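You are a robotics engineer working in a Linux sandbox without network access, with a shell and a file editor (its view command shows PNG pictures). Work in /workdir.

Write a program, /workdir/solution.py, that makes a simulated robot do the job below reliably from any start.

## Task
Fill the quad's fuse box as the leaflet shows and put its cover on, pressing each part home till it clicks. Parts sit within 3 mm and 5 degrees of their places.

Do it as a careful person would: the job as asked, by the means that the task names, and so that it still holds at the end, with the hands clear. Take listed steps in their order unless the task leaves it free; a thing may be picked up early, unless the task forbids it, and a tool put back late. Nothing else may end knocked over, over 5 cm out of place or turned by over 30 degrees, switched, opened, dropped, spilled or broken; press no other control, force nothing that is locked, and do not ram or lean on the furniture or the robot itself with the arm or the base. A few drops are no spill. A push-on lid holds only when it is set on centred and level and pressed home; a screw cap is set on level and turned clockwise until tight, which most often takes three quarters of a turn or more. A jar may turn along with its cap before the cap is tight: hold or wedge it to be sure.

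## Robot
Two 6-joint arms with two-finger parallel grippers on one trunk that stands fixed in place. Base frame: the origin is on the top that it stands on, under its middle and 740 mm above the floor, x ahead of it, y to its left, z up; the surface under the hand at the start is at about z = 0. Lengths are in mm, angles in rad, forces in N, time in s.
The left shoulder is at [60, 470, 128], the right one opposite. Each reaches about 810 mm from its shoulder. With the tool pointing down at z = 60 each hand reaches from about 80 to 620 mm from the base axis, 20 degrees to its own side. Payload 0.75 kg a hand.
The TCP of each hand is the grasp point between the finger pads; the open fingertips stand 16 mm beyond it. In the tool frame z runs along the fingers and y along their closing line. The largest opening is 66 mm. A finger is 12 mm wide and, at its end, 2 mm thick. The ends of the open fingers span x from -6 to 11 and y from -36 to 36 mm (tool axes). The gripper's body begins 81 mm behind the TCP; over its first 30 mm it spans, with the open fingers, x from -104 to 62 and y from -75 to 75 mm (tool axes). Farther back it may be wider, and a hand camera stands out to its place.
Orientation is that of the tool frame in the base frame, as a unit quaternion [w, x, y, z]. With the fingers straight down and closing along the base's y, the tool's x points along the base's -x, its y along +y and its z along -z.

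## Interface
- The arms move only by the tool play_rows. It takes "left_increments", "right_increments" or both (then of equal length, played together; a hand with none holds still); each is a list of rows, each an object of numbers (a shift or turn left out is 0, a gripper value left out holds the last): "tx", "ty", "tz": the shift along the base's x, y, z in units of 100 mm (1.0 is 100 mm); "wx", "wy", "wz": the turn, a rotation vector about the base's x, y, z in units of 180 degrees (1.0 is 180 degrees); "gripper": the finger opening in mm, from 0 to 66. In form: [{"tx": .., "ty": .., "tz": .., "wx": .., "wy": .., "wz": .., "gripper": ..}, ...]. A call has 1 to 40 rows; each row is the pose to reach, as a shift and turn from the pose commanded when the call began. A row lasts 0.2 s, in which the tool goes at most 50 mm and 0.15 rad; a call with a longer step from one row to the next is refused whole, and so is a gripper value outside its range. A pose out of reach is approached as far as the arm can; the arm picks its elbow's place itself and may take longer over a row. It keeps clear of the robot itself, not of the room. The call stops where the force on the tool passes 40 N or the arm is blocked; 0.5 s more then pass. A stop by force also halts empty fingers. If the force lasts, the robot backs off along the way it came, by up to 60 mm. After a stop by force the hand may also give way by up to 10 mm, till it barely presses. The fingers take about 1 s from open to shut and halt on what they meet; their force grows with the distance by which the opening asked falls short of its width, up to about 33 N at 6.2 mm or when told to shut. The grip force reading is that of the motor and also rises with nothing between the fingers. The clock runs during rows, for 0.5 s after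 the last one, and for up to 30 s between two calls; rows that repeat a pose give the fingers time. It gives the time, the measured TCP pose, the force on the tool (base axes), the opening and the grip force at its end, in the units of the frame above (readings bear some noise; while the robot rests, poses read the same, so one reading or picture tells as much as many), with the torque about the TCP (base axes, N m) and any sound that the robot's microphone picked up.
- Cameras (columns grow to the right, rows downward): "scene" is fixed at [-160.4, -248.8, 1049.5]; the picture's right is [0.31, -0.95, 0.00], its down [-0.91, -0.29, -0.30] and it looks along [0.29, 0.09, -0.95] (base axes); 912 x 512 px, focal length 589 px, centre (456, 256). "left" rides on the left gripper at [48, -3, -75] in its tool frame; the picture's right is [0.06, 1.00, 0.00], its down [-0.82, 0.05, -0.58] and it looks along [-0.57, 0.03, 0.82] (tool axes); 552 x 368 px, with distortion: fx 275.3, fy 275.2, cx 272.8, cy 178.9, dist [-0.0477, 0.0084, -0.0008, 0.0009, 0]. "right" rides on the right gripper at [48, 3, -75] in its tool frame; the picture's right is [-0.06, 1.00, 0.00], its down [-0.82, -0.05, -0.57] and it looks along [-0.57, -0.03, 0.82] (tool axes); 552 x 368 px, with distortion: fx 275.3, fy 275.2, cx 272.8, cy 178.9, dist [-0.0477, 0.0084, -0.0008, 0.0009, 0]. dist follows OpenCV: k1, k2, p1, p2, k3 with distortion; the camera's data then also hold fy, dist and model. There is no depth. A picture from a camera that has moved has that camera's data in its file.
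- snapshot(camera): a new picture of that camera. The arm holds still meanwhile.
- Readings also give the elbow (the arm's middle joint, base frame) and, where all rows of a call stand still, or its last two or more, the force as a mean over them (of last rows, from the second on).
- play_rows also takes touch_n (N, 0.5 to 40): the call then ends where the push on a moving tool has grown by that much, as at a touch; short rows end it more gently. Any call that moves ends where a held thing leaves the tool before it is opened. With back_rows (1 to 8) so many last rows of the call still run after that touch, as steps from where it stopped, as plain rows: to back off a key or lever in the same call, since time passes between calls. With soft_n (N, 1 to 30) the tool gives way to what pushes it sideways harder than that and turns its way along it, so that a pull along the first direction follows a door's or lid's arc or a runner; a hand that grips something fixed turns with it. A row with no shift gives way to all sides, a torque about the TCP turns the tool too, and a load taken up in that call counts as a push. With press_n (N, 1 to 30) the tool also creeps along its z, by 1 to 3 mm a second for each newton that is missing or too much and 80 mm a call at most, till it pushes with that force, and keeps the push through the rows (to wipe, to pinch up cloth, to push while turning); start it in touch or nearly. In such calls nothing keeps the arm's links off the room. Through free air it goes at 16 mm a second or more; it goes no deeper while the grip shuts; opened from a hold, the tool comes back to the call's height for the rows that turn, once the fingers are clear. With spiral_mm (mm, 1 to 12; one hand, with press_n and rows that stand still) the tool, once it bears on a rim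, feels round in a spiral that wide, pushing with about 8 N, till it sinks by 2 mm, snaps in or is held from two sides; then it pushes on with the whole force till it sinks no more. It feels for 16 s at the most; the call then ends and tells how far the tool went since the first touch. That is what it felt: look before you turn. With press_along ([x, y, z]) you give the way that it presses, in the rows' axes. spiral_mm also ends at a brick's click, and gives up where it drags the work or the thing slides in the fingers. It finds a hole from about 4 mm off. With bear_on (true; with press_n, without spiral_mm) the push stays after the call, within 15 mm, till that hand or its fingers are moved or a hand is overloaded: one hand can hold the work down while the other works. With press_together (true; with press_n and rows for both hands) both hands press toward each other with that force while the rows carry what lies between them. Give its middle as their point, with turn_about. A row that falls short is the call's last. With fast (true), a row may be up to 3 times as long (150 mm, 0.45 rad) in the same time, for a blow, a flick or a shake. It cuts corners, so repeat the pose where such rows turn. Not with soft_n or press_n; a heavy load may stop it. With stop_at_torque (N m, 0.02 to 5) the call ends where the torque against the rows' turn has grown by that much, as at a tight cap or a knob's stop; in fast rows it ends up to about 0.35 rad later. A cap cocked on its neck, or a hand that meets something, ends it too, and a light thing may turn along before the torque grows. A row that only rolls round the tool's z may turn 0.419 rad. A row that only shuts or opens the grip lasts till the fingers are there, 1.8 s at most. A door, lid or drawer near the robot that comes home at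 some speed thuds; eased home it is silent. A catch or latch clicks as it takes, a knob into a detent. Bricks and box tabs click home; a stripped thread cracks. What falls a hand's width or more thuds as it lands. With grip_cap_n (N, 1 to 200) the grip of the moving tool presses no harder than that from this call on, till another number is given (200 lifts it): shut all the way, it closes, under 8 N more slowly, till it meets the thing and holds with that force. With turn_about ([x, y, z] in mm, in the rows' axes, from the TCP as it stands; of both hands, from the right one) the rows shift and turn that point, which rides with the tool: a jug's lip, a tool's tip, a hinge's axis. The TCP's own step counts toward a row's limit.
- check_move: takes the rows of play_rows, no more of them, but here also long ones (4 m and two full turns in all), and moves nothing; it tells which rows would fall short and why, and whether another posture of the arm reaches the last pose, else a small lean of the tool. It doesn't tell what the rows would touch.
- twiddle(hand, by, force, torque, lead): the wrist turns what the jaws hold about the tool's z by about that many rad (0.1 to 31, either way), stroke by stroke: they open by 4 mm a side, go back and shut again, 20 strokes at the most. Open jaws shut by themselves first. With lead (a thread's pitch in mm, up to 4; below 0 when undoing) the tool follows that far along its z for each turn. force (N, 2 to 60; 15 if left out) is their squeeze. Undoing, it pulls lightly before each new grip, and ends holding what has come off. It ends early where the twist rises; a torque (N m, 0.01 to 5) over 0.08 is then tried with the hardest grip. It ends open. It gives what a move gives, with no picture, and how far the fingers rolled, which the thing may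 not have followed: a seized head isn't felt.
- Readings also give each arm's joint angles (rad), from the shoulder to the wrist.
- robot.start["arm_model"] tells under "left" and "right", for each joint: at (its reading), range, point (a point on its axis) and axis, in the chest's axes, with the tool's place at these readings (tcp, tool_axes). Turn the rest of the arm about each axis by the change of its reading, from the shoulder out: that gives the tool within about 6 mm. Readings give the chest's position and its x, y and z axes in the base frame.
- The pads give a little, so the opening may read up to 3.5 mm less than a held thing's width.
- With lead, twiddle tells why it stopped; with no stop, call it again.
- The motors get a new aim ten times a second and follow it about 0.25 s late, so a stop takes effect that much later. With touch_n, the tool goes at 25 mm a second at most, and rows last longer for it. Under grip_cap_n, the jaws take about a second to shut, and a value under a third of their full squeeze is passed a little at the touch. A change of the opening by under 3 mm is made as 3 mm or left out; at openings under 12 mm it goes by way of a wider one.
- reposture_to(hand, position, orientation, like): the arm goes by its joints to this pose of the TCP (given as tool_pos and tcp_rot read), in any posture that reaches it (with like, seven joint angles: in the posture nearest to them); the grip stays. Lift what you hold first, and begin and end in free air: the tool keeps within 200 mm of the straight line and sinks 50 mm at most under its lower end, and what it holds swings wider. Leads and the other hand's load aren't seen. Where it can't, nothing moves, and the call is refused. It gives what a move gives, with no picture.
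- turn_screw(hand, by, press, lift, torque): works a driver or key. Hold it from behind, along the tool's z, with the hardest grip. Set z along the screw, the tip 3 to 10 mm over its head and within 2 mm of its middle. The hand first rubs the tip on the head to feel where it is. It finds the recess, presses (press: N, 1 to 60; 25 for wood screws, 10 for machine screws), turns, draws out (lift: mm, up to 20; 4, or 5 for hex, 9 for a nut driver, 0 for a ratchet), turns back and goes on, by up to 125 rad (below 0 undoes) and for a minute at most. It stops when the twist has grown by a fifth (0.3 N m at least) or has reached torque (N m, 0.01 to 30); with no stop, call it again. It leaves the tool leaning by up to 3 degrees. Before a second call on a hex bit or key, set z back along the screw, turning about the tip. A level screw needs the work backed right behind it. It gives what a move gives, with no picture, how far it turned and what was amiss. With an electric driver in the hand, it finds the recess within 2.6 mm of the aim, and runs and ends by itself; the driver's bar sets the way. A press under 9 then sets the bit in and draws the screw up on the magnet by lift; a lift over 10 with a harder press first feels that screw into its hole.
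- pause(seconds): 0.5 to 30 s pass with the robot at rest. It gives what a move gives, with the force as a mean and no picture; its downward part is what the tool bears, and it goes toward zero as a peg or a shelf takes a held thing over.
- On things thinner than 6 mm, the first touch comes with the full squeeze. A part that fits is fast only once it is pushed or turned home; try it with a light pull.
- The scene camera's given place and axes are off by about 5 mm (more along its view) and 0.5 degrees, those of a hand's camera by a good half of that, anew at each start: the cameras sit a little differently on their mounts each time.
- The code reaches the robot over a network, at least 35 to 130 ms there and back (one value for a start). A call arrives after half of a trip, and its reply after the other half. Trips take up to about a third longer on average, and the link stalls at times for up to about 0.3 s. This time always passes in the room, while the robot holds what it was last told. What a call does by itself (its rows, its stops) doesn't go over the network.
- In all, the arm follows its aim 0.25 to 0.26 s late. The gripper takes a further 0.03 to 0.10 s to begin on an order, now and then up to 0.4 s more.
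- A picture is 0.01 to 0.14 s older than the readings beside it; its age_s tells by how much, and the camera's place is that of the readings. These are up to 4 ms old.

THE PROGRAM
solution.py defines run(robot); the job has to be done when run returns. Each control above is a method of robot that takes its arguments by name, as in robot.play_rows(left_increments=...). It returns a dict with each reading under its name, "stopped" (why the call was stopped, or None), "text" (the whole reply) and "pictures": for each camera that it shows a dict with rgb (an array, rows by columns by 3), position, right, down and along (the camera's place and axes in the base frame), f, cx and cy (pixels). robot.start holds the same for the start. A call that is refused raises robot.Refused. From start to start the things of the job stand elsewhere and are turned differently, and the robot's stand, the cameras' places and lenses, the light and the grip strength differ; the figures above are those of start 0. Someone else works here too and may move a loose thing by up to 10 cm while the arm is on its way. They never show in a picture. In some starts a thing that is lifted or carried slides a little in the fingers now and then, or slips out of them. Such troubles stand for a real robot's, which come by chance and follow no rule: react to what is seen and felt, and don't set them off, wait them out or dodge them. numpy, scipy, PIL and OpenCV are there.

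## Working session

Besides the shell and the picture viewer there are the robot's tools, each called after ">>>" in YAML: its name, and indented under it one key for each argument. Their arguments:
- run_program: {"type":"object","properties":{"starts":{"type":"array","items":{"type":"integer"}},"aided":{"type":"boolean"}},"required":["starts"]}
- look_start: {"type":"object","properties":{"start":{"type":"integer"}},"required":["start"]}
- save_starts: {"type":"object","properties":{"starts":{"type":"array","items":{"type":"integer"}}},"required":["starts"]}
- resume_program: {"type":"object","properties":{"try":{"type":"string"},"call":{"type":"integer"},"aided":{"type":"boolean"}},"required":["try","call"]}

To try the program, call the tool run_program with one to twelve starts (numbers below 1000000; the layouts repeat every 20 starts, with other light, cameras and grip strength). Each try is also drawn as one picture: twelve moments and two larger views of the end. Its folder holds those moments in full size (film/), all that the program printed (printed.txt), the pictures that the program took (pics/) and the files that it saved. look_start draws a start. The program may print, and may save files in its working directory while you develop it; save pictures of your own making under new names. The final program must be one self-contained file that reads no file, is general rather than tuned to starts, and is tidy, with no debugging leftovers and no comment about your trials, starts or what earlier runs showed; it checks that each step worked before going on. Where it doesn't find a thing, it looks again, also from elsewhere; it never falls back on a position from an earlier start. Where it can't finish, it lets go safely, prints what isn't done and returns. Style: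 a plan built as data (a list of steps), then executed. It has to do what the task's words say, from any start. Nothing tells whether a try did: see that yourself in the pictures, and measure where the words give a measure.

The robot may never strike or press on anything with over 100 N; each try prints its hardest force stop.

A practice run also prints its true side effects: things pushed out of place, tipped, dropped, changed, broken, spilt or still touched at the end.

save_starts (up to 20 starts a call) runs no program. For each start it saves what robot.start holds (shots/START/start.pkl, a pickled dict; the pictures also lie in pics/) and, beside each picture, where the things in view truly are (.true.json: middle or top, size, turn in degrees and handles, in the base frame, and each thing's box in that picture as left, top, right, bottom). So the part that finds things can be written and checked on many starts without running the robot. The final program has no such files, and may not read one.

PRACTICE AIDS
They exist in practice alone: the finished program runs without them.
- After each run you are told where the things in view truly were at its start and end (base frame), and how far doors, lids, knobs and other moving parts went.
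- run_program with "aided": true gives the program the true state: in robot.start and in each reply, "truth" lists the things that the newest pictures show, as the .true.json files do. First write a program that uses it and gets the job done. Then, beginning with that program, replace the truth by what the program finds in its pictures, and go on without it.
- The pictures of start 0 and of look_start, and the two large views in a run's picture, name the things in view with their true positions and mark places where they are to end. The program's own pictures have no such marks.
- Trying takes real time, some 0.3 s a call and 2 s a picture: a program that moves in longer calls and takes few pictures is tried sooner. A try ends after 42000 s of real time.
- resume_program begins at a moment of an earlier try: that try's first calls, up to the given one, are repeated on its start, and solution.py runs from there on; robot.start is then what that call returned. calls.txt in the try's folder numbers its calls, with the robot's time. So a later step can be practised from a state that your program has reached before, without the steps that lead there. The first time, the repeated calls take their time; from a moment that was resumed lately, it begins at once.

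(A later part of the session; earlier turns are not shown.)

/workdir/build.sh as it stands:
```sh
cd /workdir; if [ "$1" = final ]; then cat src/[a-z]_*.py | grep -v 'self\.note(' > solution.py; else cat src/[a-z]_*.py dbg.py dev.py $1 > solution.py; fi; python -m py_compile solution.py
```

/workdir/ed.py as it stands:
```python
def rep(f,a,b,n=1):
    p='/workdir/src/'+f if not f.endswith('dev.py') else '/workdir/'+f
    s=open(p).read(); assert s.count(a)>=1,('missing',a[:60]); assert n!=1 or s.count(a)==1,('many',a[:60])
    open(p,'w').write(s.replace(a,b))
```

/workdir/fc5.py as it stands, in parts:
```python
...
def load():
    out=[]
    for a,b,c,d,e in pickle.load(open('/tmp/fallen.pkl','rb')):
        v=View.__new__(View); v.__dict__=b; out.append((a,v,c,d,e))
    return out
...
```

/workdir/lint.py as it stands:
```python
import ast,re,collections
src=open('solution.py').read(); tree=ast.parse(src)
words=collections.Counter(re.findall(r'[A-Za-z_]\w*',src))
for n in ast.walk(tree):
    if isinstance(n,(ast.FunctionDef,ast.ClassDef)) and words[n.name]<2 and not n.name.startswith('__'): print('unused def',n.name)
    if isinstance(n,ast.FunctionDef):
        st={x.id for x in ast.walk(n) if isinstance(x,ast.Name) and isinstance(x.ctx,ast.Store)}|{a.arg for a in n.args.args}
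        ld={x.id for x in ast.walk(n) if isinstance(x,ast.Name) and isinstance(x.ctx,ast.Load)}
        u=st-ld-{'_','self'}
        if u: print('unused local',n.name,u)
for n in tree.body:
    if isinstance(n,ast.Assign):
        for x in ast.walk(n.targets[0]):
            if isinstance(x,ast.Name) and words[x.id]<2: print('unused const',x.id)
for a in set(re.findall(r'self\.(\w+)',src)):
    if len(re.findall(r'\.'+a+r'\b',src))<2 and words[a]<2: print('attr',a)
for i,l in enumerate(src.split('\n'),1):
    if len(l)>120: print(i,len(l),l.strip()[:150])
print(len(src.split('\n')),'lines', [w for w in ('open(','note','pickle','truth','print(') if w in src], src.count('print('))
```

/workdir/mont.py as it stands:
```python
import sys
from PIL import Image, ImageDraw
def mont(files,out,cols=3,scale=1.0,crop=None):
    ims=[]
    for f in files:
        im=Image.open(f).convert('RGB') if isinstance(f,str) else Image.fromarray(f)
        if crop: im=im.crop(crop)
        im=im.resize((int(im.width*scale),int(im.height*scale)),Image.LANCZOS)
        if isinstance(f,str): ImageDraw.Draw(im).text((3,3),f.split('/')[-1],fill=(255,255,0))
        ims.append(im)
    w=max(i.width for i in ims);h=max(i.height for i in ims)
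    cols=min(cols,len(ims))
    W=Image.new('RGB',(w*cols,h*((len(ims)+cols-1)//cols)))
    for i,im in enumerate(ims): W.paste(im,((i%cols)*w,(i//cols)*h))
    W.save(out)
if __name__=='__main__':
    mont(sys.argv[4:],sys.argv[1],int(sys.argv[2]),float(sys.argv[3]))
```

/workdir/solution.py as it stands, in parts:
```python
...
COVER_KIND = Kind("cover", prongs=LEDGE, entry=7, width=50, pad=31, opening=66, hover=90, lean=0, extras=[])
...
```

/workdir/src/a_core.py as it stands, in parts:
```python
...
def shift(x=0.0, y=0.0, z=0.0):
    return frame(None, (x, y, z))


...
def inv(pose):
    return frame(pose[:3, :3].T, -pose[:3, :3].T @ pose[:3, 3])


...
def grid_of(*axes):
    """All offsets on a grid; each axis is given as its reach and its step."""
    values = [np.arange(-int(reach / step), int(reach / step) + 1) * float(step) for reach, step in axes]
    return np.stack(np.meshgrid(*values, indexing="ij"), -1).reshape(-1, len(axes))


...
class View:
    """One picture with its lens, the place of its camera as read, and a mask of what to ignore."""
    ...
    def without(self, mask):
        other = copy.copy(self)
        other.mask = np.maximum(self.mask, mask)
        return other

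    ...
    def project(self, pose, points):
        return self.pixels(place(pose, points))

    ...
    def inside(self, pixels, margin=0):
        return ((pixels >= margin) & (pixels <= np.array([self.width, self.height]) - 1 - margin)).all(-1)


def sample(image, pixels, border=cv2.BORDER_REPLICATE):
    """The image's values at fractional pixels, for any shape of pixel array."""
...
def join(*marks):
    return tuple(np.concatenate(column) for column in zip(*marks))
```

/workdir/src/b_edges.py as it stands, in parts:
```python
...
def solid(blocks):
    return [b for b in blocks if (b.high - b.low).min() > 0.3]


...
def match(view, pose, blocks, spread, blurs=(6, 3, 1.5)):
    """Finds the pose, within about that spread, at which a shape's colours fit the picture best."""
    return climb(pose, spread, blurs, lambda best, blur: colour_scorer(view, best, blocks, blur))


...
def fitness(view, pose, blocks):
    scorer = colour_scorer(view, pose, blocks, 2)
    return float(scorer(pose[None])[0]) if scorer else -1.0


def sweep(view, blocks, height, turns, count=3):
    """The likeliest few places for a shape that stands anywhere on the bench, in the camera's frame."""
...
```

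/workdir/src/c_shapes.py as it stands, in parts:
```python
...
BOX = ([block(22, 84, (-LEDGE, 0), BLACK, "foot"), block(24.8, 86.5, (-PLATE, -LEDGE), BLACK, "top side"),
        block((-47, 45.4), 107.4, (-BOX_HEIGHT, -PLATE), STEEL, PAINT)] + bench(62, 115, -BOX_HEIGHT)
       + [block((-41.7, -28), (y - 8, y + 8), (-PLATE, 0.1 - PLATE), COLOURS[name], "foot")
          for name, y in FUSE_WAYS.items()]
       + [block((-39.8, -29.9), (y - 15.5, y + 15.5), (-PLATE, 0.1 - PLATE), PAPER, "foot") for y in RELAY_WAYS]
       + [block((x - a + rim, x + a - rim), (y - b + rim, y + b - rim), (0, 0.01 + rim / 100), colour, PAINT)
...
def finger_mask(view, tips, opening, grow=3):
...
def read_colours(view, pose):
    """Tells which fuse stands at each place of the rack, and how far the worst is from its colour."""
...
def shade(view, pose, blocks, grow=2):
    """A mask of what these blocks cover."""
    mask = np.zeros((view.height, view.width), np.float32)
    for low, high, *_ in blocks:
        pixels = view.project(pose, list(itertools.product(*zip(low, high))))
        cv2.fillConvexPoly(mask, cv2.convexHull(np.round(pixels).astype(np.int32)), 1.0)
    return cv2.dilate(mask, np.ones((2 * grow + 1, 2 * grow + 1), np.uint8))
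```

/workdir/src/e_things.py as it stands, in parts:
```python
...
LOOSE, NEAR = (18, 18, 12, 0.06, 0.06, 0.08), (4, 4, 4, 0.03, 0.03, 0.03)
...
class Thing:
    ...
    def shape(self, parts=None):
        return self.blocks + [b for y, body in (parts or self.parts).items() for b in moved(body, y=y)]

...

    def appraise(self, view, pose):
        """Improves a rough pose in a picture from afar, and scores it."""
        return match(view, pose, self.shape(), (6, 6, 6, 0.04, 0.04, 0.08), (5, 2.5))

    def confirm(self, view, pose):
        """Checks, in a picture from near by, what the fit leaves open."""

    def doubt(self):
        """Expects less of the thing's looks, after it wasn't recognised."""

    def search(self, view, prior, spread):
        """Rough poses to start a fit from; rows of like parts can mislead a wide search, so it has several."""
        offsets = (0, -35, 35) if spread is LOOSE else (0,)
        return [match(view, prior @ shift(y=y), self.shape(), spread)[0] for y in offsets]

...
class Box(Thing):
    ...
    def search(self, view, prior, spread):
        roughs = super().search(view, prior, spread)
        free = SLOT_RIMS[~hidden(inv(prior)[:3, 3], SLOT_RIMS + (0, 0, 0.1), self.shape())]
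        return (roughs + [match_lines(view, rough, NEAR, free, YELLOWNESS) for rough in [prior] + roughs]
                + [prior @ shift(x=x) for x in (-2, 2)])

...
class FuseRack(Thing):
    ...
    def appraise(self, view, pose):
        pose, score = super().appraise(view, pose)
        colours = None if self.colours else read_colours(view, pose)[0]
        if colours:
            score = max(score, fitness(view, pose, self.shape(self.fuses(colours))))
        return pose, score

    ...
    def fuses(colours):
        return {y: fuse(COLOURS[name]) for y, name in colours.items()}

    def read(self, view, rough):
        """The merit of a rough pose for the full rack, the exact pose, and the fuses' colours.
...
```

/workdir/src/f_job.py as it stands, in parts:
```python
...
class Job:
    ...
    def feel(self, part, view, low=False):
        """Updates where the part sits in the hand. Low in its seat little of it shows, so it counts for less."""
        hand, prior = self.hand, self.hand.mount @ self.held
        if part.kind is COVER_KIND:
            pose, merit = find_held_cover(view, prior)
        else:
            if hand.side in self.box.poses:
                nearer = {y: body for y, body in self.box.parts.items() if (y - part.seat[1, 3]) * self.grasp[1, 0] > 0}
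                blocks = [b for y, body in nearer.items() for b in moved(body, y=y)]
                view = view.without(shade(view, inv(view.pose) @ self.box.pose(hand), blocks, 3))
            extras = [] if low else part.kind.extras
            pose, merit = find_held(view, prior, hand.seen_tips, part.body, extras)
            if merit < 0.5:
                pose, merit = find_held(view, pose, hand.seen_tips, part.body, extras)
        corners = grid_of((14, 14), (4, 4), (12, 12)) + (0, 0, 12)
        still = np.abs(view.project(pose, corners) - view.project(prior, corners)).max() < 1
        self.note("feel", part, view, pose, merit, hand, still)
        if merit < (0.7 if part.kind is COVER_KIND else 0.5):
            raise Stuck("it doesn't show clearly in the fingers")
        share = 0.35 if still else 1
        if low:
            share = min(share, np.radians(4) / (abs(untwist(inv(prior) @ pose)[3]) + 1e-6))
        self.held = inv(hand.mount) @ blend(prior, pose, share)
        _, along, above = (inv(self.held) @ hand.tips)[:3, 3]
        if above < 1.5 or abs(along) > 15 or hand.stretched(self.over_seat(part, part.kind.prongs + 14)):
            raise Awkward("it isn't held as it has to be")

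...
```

```bash
cd /workdir && cat > /tmp/e.py <<'E'
from ed import rep
rep('e_things.py','''    def appraise(self, view, pose):
        pose, score = super().appraise(view, pose)
        colours = None if self.colours else read_colours(view, pose)[0]
        if colours:
            score = max(score, fitness(view, pose, self.shape(self.fuses(colours))))
        return pose, score
''','''    def appraise(self, view, pose):
        """A stretch of the row looks much like the whole, so a likely pose is also tried all along its line."""
        first = self.appraise_at(view, pose)
        offsets = [y for y in range(-120, 121, 20) if y and first[1] > 0.45]
        return max([first] + [self.appraise_at(view, first[0] @ shift(y=y)) for y in offsets], key=lambda one: one[1])

    def appraise_at(self, view, pose):
        pose, score = super().appraise(view, pose)
        colours = None if self.colours else read_colours(view, pose)[0]
        if colours:
            score = max(score, fitness(view, pose, self.shape(self.fuses(colours))))
        return pose, score
''')
E
PYTHONPATH=. python /tmp/e.py; cat > fr2.py <<'E'
import glob,sys,time
src=''.join(open(f).read() for f in sorted(glob.glob('src/[a-z]_*.py')))+open('dbg.py').read()
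exec(src)
cv2.setNumThreads(1)
for d in sys.argv[1:]:
    start,log=pickle.load(open(f'{d}/log.pkl','rb'))
    class R: Refused=OSError
    R.start=start; job=Job(R); hands={h.side:h for h in job.hands}
    s=int(d[-4:])%20; o=(100,0) if s==5 else (150,-50) if s in(11,12,14,16) else (0,0)
    true=shift(128+o[0],160+o[1],19); box=shift(128+o[0],-100+o[1],33)
    rack=job.sources['fuses']; out=[]; t=time.time()
    for n,(name,k,r) in [e for e in enumerate(log[:9]) if e[1][0]=='snapshot'][:2]:
        v=View(r['pictures'][k['camera']])
        if k['camera']!='scene': v=v.without(finger_mask(v,hands[k['camera']].seen_tips,66))
        pose,score=match(v,inv(v.pose)@box,BOX,LOOSE,(8,4))
        if score>.55: v=v.without(shade(v,pose,solid(BOX),1))
        P=sweep(v,rack.shape(),rack.height,rack.turns)
        f=lambda L: ' '.join('%.2f(%d,%d)'%(sc,*((v.pose@q)-true)[:2,3]) for q,sc in sorted(L,key=lambda e:-e[1]) if sc>.55)
        out.append(k['camera'][0]+' old '+f([rack.appraise_at(v,p) for p in P])+' NEW '+f([rack.appraise(v,p) for p in P]))
    print(d[-4:],'%.0fs'%(time.time()-t),' | '.join(out),flush=True)
E
export OMP_NUM_THREADS=1; python fr2.py runs/078_* > /tmp/a.txt & OMP_NUM_THREADS=1 python fr2.py runs/079_* > /tmp/b.txt; wait; cat /tmp/a.txt /tmp/b.txt
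```

```text
1209 33s s old 0.90(5,4) 0.73(5,-35) NEW 0.91(5,4) 0.91(4,3) 0.82(6,-33) | l old 0.61(4,-174) 0.58(1,-129) NEW 0.89(8,3) 0.88(7,4) 0.64(0,-217)
1210 24s s old 0.57(7,-65) NEW 0.88(11,21) | l old 0.63(29,-40) 0.56(31,-83) NEW 0.85(28,-3) 0.83(28,-3) 0.82(28,-2)
1211 33s s old 0.91(2,2) 0.78(3,-36) 0.59(5,-115) NEW 0.91(2,2) 0.90(2,3) 0.90(2,2) | l old 0.66(3,-33) 0.65(20,-169) 0.57(6,-118) NEW 0.92(1,10) 0.91(1,9) 0.69(31,-280)
1212 33s s old 0.90(-2,-14) 0.80(-1,-53) 0.63(-2,-135) NEW 0.90(-1,-12) 0.90(-4,-17) 0.90(-2,-14) | l old 0.59(7,-178) 0.57(10,-82) NEW 1.00(7,-278) 0.93(9,3) 0.92(9,4)
1213 28s s old 0.79(-2,-52) 0.67(-4,-96) 0.58(-12,-170) NEW 0.89(-1,-12) 0.88(-5,-19) 0.81(-2,-52) | l old 0.62(-1,-29) NEW 0.84(1,8) 0.83(0,6)
1214 33s s old 0.91(-4,-4) 0.78(-4,-42) 0.64(-4,-120) NEW 0.91(-3,-3) 0.91(-5,-5) 0.90(-4,-5) | l old 0.69(-25,-171) 0.66(-6,-39) NEW 1.00(-43,-285) 0.92(-4,3) 0.91(-4,5)
1215 27s s old 0.64(0,-100) 0.60(3,-176) NEW 0.92(0,-22) 0.82(-1,-68) | l old 0.59(5,-127) 0.57(7,-48) NEW 0.87(5,-10) 0.84(6,-8) 0.59(20,-239)
1216 33s s old 0.89(10,-5) 0.76(10,-45) NEW 0.89(8,-7) 0.88(10,-5) 0.77(6,-48) | l old 0.62(9,-39) 0.57(5,-134) NEW 1.00(1,-259) 0.91(8,3) 0.90(8,1)
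1217 32s s old 0.87(2,-3) 0.77(2,-42) 0.55(1,-110) NEW 0.89(1,-3) 0.88(1,-3) 0.87(0,-3) | l old 0.62(-20,-171) 0.60(2,-37) 0.58(-11,-131) NEW 0.85(8,45) 0.65(-27,-222) 0.64(-22,-232)
1218 33s s old 0.92(-11,-3) 0.84(-11,-42) 0.67(-10,-120) NEW 0.92(-14,-8) 0.92(-12,-6) 0.92(-11,-4) | l old 0.63(13,-38) 0.58(6,-116) NEW 0.87(14,0) 0.85(14,0) 0.68(-1,-218)
1219 32s s old 0.91(3,-5) 0.65(3,-124) 0.64(4,-82) NEW 0.91(2,-5) 0.91(3,-4) 0.90(1,-6) | l old 0.64(18,-21) 0.61(5,-155) NEW 0.92(18,17) 0.92(18,19) 0.65(8,-143)
1220 33s s old 0.79(-6,-29) 0.62(-7,-71) 0.59(-15,-145) NEW 0.88(-7,7) 0.87(-8,6) 0.80(-5,-27) | l old 0.68(-4,-29) 0.66(-5,-117) 0.62(-4,-76) NEW 0.94(-5,8) 0.93(-4,9) 0.92(-4,9)
1221 28s s old 0.81(-1,-32) 0.64(-2,-75) NEW 0.93(-2,3) 0.93(-3,1) | l old 0.66(-9,13) 0.59(-12,-25) NEW 0.68(-7,15) 0.68(-7,14) 0.67(-8,14)
1222 23s s old  NEW 0.56(19,-167) | l old 0.58(14,-32) 0.56(18,-111) NEW 0.84(14,6) 0.83(13,4) 0.60(34,-212)
1223 32s s old 0.79(2,-31) 0.66(3,-72) NEW 0.88(0,4) 0.88(0,5) 0.82(2,-31) | l old 0.57(28,-161) 0.56(14,-70) 0.56(15,-111) NEW 0.89(8,10) 0.88(9,9) 0.65(35,-199)
1224 18s s old 0.65(11,-128) NEW 0.90(7,-9) | l old 0.58(-26,-29) NEW 0.69(-21,11) 0.69(-21,12)
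1225 31s s old 0.90(4,4) 0.62(4,-72) 0.59(7,-111) NEW 0.91(1,4) 0.91(0,4) 0.90(3,4) | l old  NEW 0.89(-2,12) 0.83(0,52) 0.58(-5,-111)
1226 33s s old 0.90(7,0) 0.68(9,-39) 0.63(11,-117) NEW 0.92(5,0) 0.91(3,1) 0.90(7,0) | l old 0.83(0,2) 0.60(-1,-34) 0.55(-6,-115) NEW 0.86(0,2) 0.85(0,3) 0.85(1,4)
1227 32s s old 0.90(-5,-2) 0.75(-4,38) 0.75(-2,-40) NEW 0.90(-3,-1) 0.90(-6,-2) 0.90(-4,-1) | l old 0.59(29,-20) NEW 0.85(29,15) 0.85(29,16)
1228 27s s old 0.65(1,-83) 0.62(-4,-131) NEW 0.92(-6,-19) 0.91(-1,-11) | l old 0.59(-17,-51) 0.56(-19,-92) NEW 0.71(-15,-11) 0.70(-15,-11) 0.68(-15,-12)
1229 31s s old 0.89(4,5) 0.64(6,-73) NEW 0.90(4,4) 0.90(4,4) 0.80(5,-33) | l old 0.61(2,-166) 0.57(6,-31) NEW 0.90(7,9) 0.63(7,9) 0.61(-2,-220)
1230 27s s old 0.70(4,-31) 0.65(2,-107) NEW 0.90(0,8) 0.89(0,9) | l old 0.63(32,-43) 0.60(32,-179) 0.56(37,-124) NEW 0.87(29,-4) 0.83(29,-5) 0.71(33,-219)
1231 32s s old 0.89(6,-2) 0.71(7,-40) 0.60(5,-117) NEW 0.89(6,-1) 0.89(5,-1) 0.87(5,-1) | l old 0.68(18,-171) 0.67(1,-32) 0.59(4,-121) NEW 0.90(0,7) 0.90(0,7) 0.74(26,-235)
1232 32s s old 0.85(-34,15) 0.71(-35,-21) NEW 0.86(-29,13) 0.85(-34,15) | l old 0.69(22,-35) 0.67(26,-117) NEW 0.92(20,6) 0.92(20,6) 0.66(39,-201)
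```

```bash
cd /workdir && cat > /tmp/e.py <<'E'
from ed import rep
rep('e_things.py','''        """A stretch of the row looks much like the whole, so a likely pose is also tried all along its line."""
        first = self.appraise_at(view, pose)
        offsets = [y for y in range(-120, 121, 20) if y and first[1] > 0.45]
        return max([first] + [self.appraise_at(view, first[0] @ shift(y=y)) for y in offsets], key=lambda one: one[1])
''','''        """A stretch of the row looks much like the whole, so it is tried all along its line, where most of it shows."""
        pose, score = super().appraise(view, pose)
        fits = [(pose, 0.0)]
        for y in range(-120, 121, 20) if score > 0.4 else ():
            pixels = view.project(pose @ shift(y=y), grid_of((20, 20), (110, 10), (0, 1)))
            if (view.inside(pixels) & (sample(view.mask, pixels) < 0.5)).mean() > 0.75:
                fits.append(self.appraise_at(view, pose @ shift(y=y)))
        return max(fits, key=lambda one: one[1])
''')
E
PYTHONPATH=. python /tmp/e.py; sed -i "s/' old '+f(\[rack.appraise_at(v,p) for p in P\])+' NEW '/' '/; s/log\[:9\]/log[:15]/; s/\[:2\]:$/[:5]:/" fr2.py
export OMP_NUM_THREADS=1; python fr2.py runs/078_* runs/076_*120[0-3] > /tmp/a.txt & OMP_NUM_THREADS=1 python fr2.py runs/079_* runs/076_*120[4-7] > /tmp/b.txt; wait; cat /tmp/a.txt /tmp/b.txt
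```

```text
1209 24s s 0.91(5,4) 0.91(4,3) 0.82(6,-33) | l 0.89(8,3) 0.88(7,4) | l 0.67(221,-619) 0.66(215,-594) | l 
1210 32s s 0.88(11,21) | l 0.85(28,-3) 0.83(28,-3) 0.82(28,-2) | r 0.90(-19,-16) | l 0.90(13,-1) 0.90(12,-1) 0.90(13,-1)
1211 41s s 0.90(2,3) 0.90(2,2) 0.90(1,1) | l 0.92(1,10) 0.91(1,9) | l 0.66(3,-519) 0.64(28,-627) 0.56(149,-632)
1212 41s s 0.90(-1,-12) 0.90(-3,-15) 0.90(-4,-17) | l 0.93(9,3) 0.92(9,4) | l 0.68(12,-601) 0.64(12,-633)
1213 32s s 0.89(-1,-12) 0.88(-5,-19) 0.81(-2,-52) | l 0.84(1,8) 0.83(0,6) | r 0.87(-23,-22) 0.86(-20,-31) | l 0.88(-3,-1) 0.88(-3,0) 0.57(-7,-71)
1214 35s s 0.91(-3,-3) 0.91(-5,-5) 0.90(-4,-5) | l 0.92(-4,3) 0.91(-4,5) | l 0.59(-44,-574)
1215 43s s 0.92(0,-22) 0.82(-1,-68) | l 0.87(5,-10) 0.84(6,-8) 0.58(6,-48) | r 0.73(4,-13) | l  | r 0.87(0,1) 0.86(1,0) 0.85(1,-3)
1216 43s s 0.89(8,-7) 0.88(10,-5) 0.77(6,-48) | l 0.91(8,3) 0.90(8,1) 0.62(9,-33) | l 0.66(133,-676) 0.64(132,-641) 0.62(127,-608)
1217 28s s 0.89(1,-3) 0.88(1,-3) 0.87(0,-3) | l 0.85(8,45) 0.61(2,-30) | l 0.67(153,-500) 0.61(168,-541) | l 
1218 34s s 0.93(-11,-4) 0.92(-12,-6) 0.92(-11,-4) | l 0.87(14,0) 0.85(14,0) 0.60(12,-38) | r 0.90(8,-41) 0.90(10,-52) | l 0.94(5,-4) 0.93(5,-4) 0.61(5,-82)
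1219 23s s 0.91(2,-5) 0.91(3,-4) 0.90(1,-6) | l 0.92(18,17) 0.92(18,19) | l  | l 
1220 27s s 0.88(-7,7) 0.87(-8,6) 0.80(-5,-27) | l 0.94(-5,8) 0.93(-4,9) 0.92(-4,9) | l 0.62(140,-550) 0.60(149,-564) | l 
1200 31s s 0.93(0,0) 0.93(0,1) 0.93(-8,-25) | l 0.73(-10,6) 0.71(-10,6) 0.71(-9,7) | r 0.80(14,-48) | l 0.90(-3,6) 0.89(-3,7) 0.63(-4,-70)
1201 48s s 0.91(-7,2) 0.56(3,-429) | l 0.86(-10,14) 0.85(-9,15) | r 0.71(-25,1) 0.71(-25,-7) 0.70(-25,0) | l 0.62(103,-662) 0.62(103,-647) 0.61(103,-660) | r 0.87(-21,5) 0.85(-19,3) 0.77(-18,-36)
1202 42s s 0.89(0,-2) 0.64(-25,-445) | l 0.86(18,6) 0.84(19,9) 0.83(18,7) | l 0.90(15,9) 0.89(15,10) | l 0.63(192,-562) 0.56(178,-520)
1203 30s s 0.91(3,0) 0.91(0,0) 0.91(0,1) | l 0.84(9,10) 0.84(7,7) | r 0.75(19,-22) | l 0.90(10,12) 0.89(11,13)
1221 48s s 0.93(-2,3) 0.93(-3,1) | l 0.69(-8,14) 0.68(-7,15) 0.68(-7,14) | r 0.72(-24,-8) 0.71(-23,-8) 0.69(-28,21) | l 0.62(106,-670) 0.57(105,-622) | r 0.73(-17,-4) 0.73(-16,-6) 0.71(-16,-4)
1222 42s s  | l 0.84(14,6) 0.83(13,4) 0.60(16,-31) | r 0.76(6,-7) 0.76(6,-8) | l  | r 0.75(-3,-7) 0.74(-3,-6) 0.73(-3,-6)
1223 32s s 0.88(0,4) 0.88(0,5) 0.82(2,-31) | l 0.89(8,10) 0.88(9,9) 0.55(13,-60) | l 0.57(160,-483) | l 
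1224 32s s 0.90(7,-9) | l 0.69(-21,11) 0.69(-21,12) | r 0.80(-9,-50) | l 0.92(-10,10) 0.92(-10,10) 0.68(-13,-66)
1225 24s s 0.91(1,4) 0.91(0,4) 0.91(4,4) | l 0.89(-2,12) 0.83(0,52) | l  | l 
1226 38s s 0.93(5,0) 0.92(5,0) 0.91(3,1) | l 0.86(0,2) 0.85(0,3) 0.85(1,4) | r 0.78(2,-43) 0.76(3,-55) | l 0.92(-2,1) 0.91(-2,1) 0.63(-2,-34)
1227 41s s 0.90(-3,-1) 0.90(-5,-2) 0.90(-4,-1) | l 0.85(29,15) 0.85(29,16) 0.59(30,-21) | l 0.92(23,6) 0.91(24,4) | l 
1228 48s s 0.92(-6,-19) 0.91(-1,-11) | l 0.71(-15,-11) 0.70(-15,-11) 0.68(-15,-12) | r 0.91(48,-13) 0.91(49,-22) | l 0.63(152,-665) 0.57(158,-623) | r 0.90(33,0) 0.87(33,0) 0.77(31,-40)
1229 26s s 0.90(4,4) 0.90(4,4) 0.80(5,-33) | l 0.90(7,9) 0.63(7,9) | l 0.59(215,-635) 0.58(214,-605) | l 
1230 41s s 0.90(0,8) 0.89(0,9) | l 0.87(29,-4) 0.83(29,-5) 0.67(32,-41) | r 0.91(-20,-20) | l 0.56(168,-529) 0.55(170,-545) | r 0.91(-7,-13) 0.90(-7,-14)
1231 33s s 0.89(6,-1) 0.89(6,-1) 0.87(5,-1) | l 0.90(0,7) 0.90(0,7) 0.60(3,-66) | l 0.65(3,-530) 0.57(2,-561)
1232 35s s 0.86(-29,13) 0.85(-27,12) | l 0.92(20,6) 0.92(20,6) 0.64(22,-67) | r 0.85(-23,-21) 0.83(-23,-17) 0.82(-24,-26) | l 0.95(12,1) 0.95(12,0)
1204 21s s  | l 0.73(-20,15) 0.72(-20,14) | r 0.78(-3,-54) | l 0.92(-9,13) 0.91(-10,13) 0.63(-13,-59)
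1205 29s s 0.93(-16,3) 0.93(-17,4) 0.93(-14,2) | l 0.93(-1,10) 0.93(-1,12) | l 0.60(118,-518) 0.56(107,-588) | l 
1206 39s s 0.83(7,-11) 0.83(7,-11) 0.81(9,-9) | l 0.69(3,8) 0.67(2,8) | l 0.91(0,5) 0.90(0,5) | l 0.56(137,-505)
1207 36s s 0.93(0,-2) 0.93(1,2) | l 0.86(25,18) 0.84(26,20) 0.82(25,18) | r 0.72(9,-8) 0.71(7,-46) | l 0.86(17,51) 0.62(17,14)
```

```bash
cd /workdir && python - <<'E'
import glob,re,collections
import numpy as np
F=collections.Counter(); M=collections.defaultdict(list)
for f in sorted(glob.glob('runs/07[689]_*/notes.txt')):
    L=open(f).read().split('\n')
    c=collections.Counter(re.search(r'survey (fuse box|relay rack|cover|fuse rack)',l).group(1) for l in L if ' survey ' in l)
    print(f[14:18],c['fuse box'],c['relay rack'],c['cover'],end=' | ')
    for l in L:
        if ' fault ' in l: F[l.split(' fault ')[1]]+=1
        m=re.search(r'(see|feel) (.*?) [ms] (-?[\d.]+)',l)
        if m: M[m.group(1)+' '+m.group(2)].append((float(m.group(3)),f[14:18]+':'+l.split()[0]))
print(); print(F)
for k,v in M.items(): print(k,len(v),np.percentile([a for a,_ in v],[1,10,50]).round(2),sorted(v)[:5])
E
```

```text
1190 2 3 1 | 1200 1 3 0 | 1201 1 3 1 | 1202 2 1 1 | 1203 2 3 3 | 1204 2 3 3 | 1205 1 1 1 | 1206 2 1 1 | 1207 1 3 1 | 1208 2 1 1 | 1209 1 1 1 | 1210 1 3 3 | 1211 1 1 1 | 1212 1 1 7 | 1213 1 3 4 | 1214 1 1 7 | 1215 1 3 1 | 1216 1 1 1 | 1217 1 1 1 | 1218 1 3 4 | 1219 1 1 1 | 1220 1 1 1 | 1221 1 3 3 | 1222 1 3 1 | 1223 1 1 1 | 1224 2 1 4 | 1225 1 1 1 | 1226 1 3 1 | 1227 2 1 1 | 1228 1 3 3 | 1229 1 1 1 | 1230 1 3 3 | 1231 1 1 3 | 1232 2 3 7 | 
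Counter({"it doesn't show clearly in the fingers": 6, 'it sat crooked': 4, "the hand doesn't get there": 3, "it isn't held as it has to be": 2, "the fuse rack isn't where it was seen": 2, "it doesn't click": 1, "the fingers didn't close on it": 1, 'it came out of its seat again': 1, "it doesn't find its way in": 1, "it caught on the box's edge": 1})
see fuse box 1380 [1.75 2.11 2.87] [(1.68, '1213:454'), (1.69, '1213:452'), (1.69, '1221:460'), (1.7, '1208:466'), (1.7, '1213:458')]
see fuse rack 522 [1.66 1.8  1.88] [(1.6, '1200:443'), (1.64, '1190:186'), (1.64, '1200:347'), (1.64, '1200:446'), (1.65, '1200:463')]
feel yellow fuse 243 [0.6  0.67 0.74] [(0.57, '1204:40'), (0.58, '1204:52'), (0.6, '1200:70'), (0.6, '1214:28'), (0.61, '1202:30')]
feel red fuse 238 [0.61 0.7  0.78] [(0.61, '1204:122'), (0.61, '1214:106'), (0.61, '1214:113'), (0.62, '1204:106'), (0.64, '1214:96')]
feel green fuse 243 [0.58 0.69 0.81] [(0.5, '1214:149'), (0.54, '1214:172'), (0.57, '1214:147'), (0.59, '1214:152'), (0.59, '1214:154')]
feel orange fuse 243 [0.57 0.64 0.73] [(0.54, '1217:225'), (0.56, '1204:241'), (0.57, '1204:217'), (0.58, '1214:231'), (0.6, '1200:225')]
feel blue fuse 258 [0.47 0.68 0.81] [(0.42, '1200:395'), (0.46, '1200:401'), (0.46, '1200:407'), (0.47, '1200:353'), (0.5, '1200:474')]
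see relay rack 207 [1.45 1.51 1.71] [(1.43, '1208:353'), (1.44, '1222:391'), (1.45, '1221:360'), (1.47, '1208:390'), (1.47, '1217:374')]
feel winch relay 231 [0.62 0.68 0.75] [(0.58, '1222:354'), (0.59, '1222:365'), (0.61, '1201:336'), (0.64, '1206:335'), (0.64, '1222:343')]
feel lamps relay 231 [0.63 0.68 0.74] [(0.6, '1212:396'), (0.61, '1222:410'), (0.62, '1222:413'), (0.64, '1212:406'), (0.64, '1222:408')]
see cover 102 [0.9  0.93 0.97] [(0.86, '1220:425'), (0.9, '1190:422'), (0.91, '1216:434'), (0.91, '1222:451'), (0.91, '1228:450')]
feel cover 68 [0.85 0.9  0.96] [(0.84, '1227:455'), (0.85, '1201:445'), (0.89, '1190:433'), (0.89, '1220:442'), (0.89, '1224:470')]
```

```bash
cd /workdir && grep "feel green" runs/078_start1214/notes.txt; python mont.py v/a.png 3 0.6 runs/078_start1214/d149_feel.jpg runs/078_start1214/d152_feel.jpg runs/078_start1214/d172_feel.jpg runs/078_start1214/d028_feel.jpg runs/076_start1204/d040_feel.jpg runs/078_start1217/d225_feel.jpg
```

```text
143 feel green fuse s 0.68 [ 0.1 0.4 -0.2 -0.2 0.1 -0. ] 27.9
147 feel green fuse s 0.57 S [ 0.1 0.4 -0.3 -0. 0. 0.2] 27.9
149 feel green fuse s 0.50 S [ 0. 0.6 -0.2 -0.2 0.2 -0. ] 27.9
152 feel green fuse s 0.59 S [ 0.1 0.5 -0.3 -0. 0.2 -0. ] 27.9
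154 feel green fuse s 0.59 S [ 0. 0.4 -0.3 -0.3 0.2 0. ] 27.9
164 feel green fuse s 0.63 S [ 0.1 0.2 -0.3 -1. 0.1 0.1] 27.9
172 feel green fuse s 0.54 S [ 0.1 0.4 -0.2 -1. 0.1 0. ] 27.9
```

View /workdir/v/a.png

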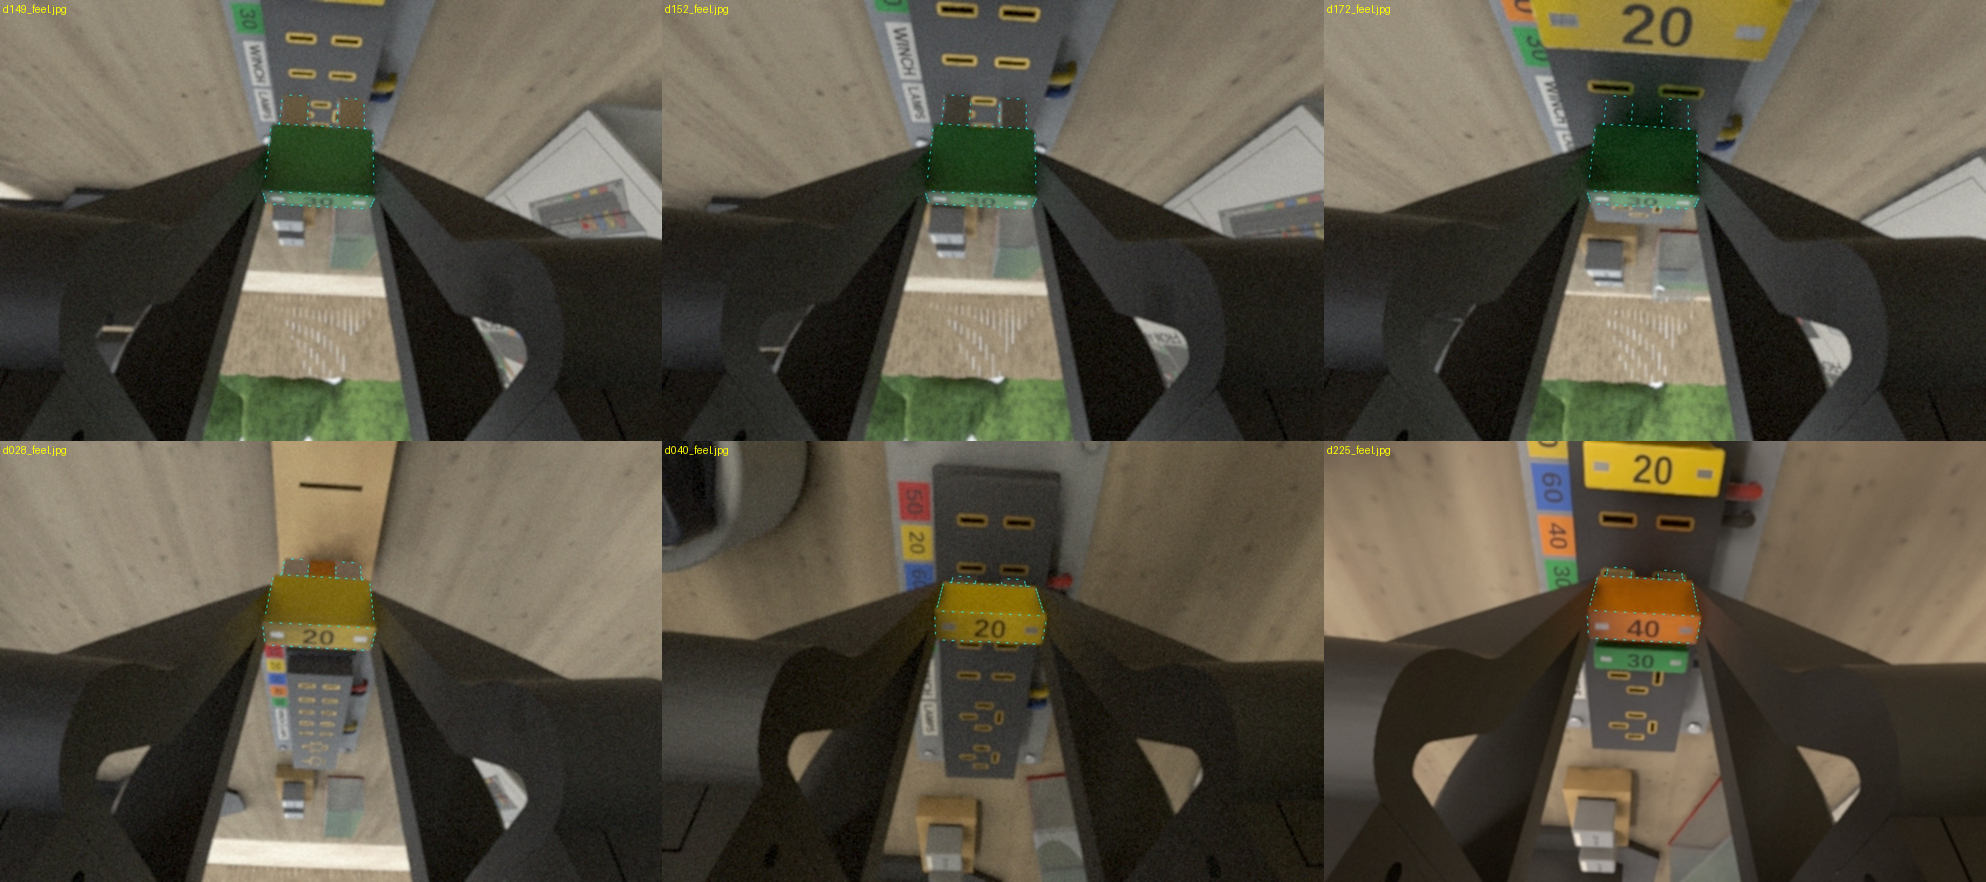

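```bash
cd /workdir && cat > /tmp/e.py <<'E'
from ed import rep
rep('f_job.py','''        if merit < (0.7 if part.kind is COVER_KIND else 0.5):''','''        if merit + 0.1 * still < (0.7 if part.kind is COVER_KIND else 0.5):''')
E
PYTHONPATH=. python /tmp/e.py; rm -rf src_bak080; cp -r src src_bak080; sh build.sh final && python lint.py; awk 'length>120' solution.py | wc -l; grep -n "note\|open(\|pickle\|import \|print(\|truth\|start [0-9]\|trial" solution.py; cp solution.py final_080.py; python -c "import solution"
```

```text
unused def run
unused local confirm {'view', 'pose'}
unused local place_of {'part'}
unused local place_of {'part'}
unused local search {'spread'}
2049 lines ['print('] 2
0
7:import contextlib
8:import copy
9:import itertools
10:from collections import namedtuple
12:import cv2
13:import numpy as np
14:from scipy import optimize, special
15:from scipy.spatial.transform import Rotation
2046:            print(f"Stopped: {trouble}. Not done:", ", ".join(left[0] for left in steps[number:-1] or steps[-1:]))
2048:    print("The fuse box is filled and covered.")
```

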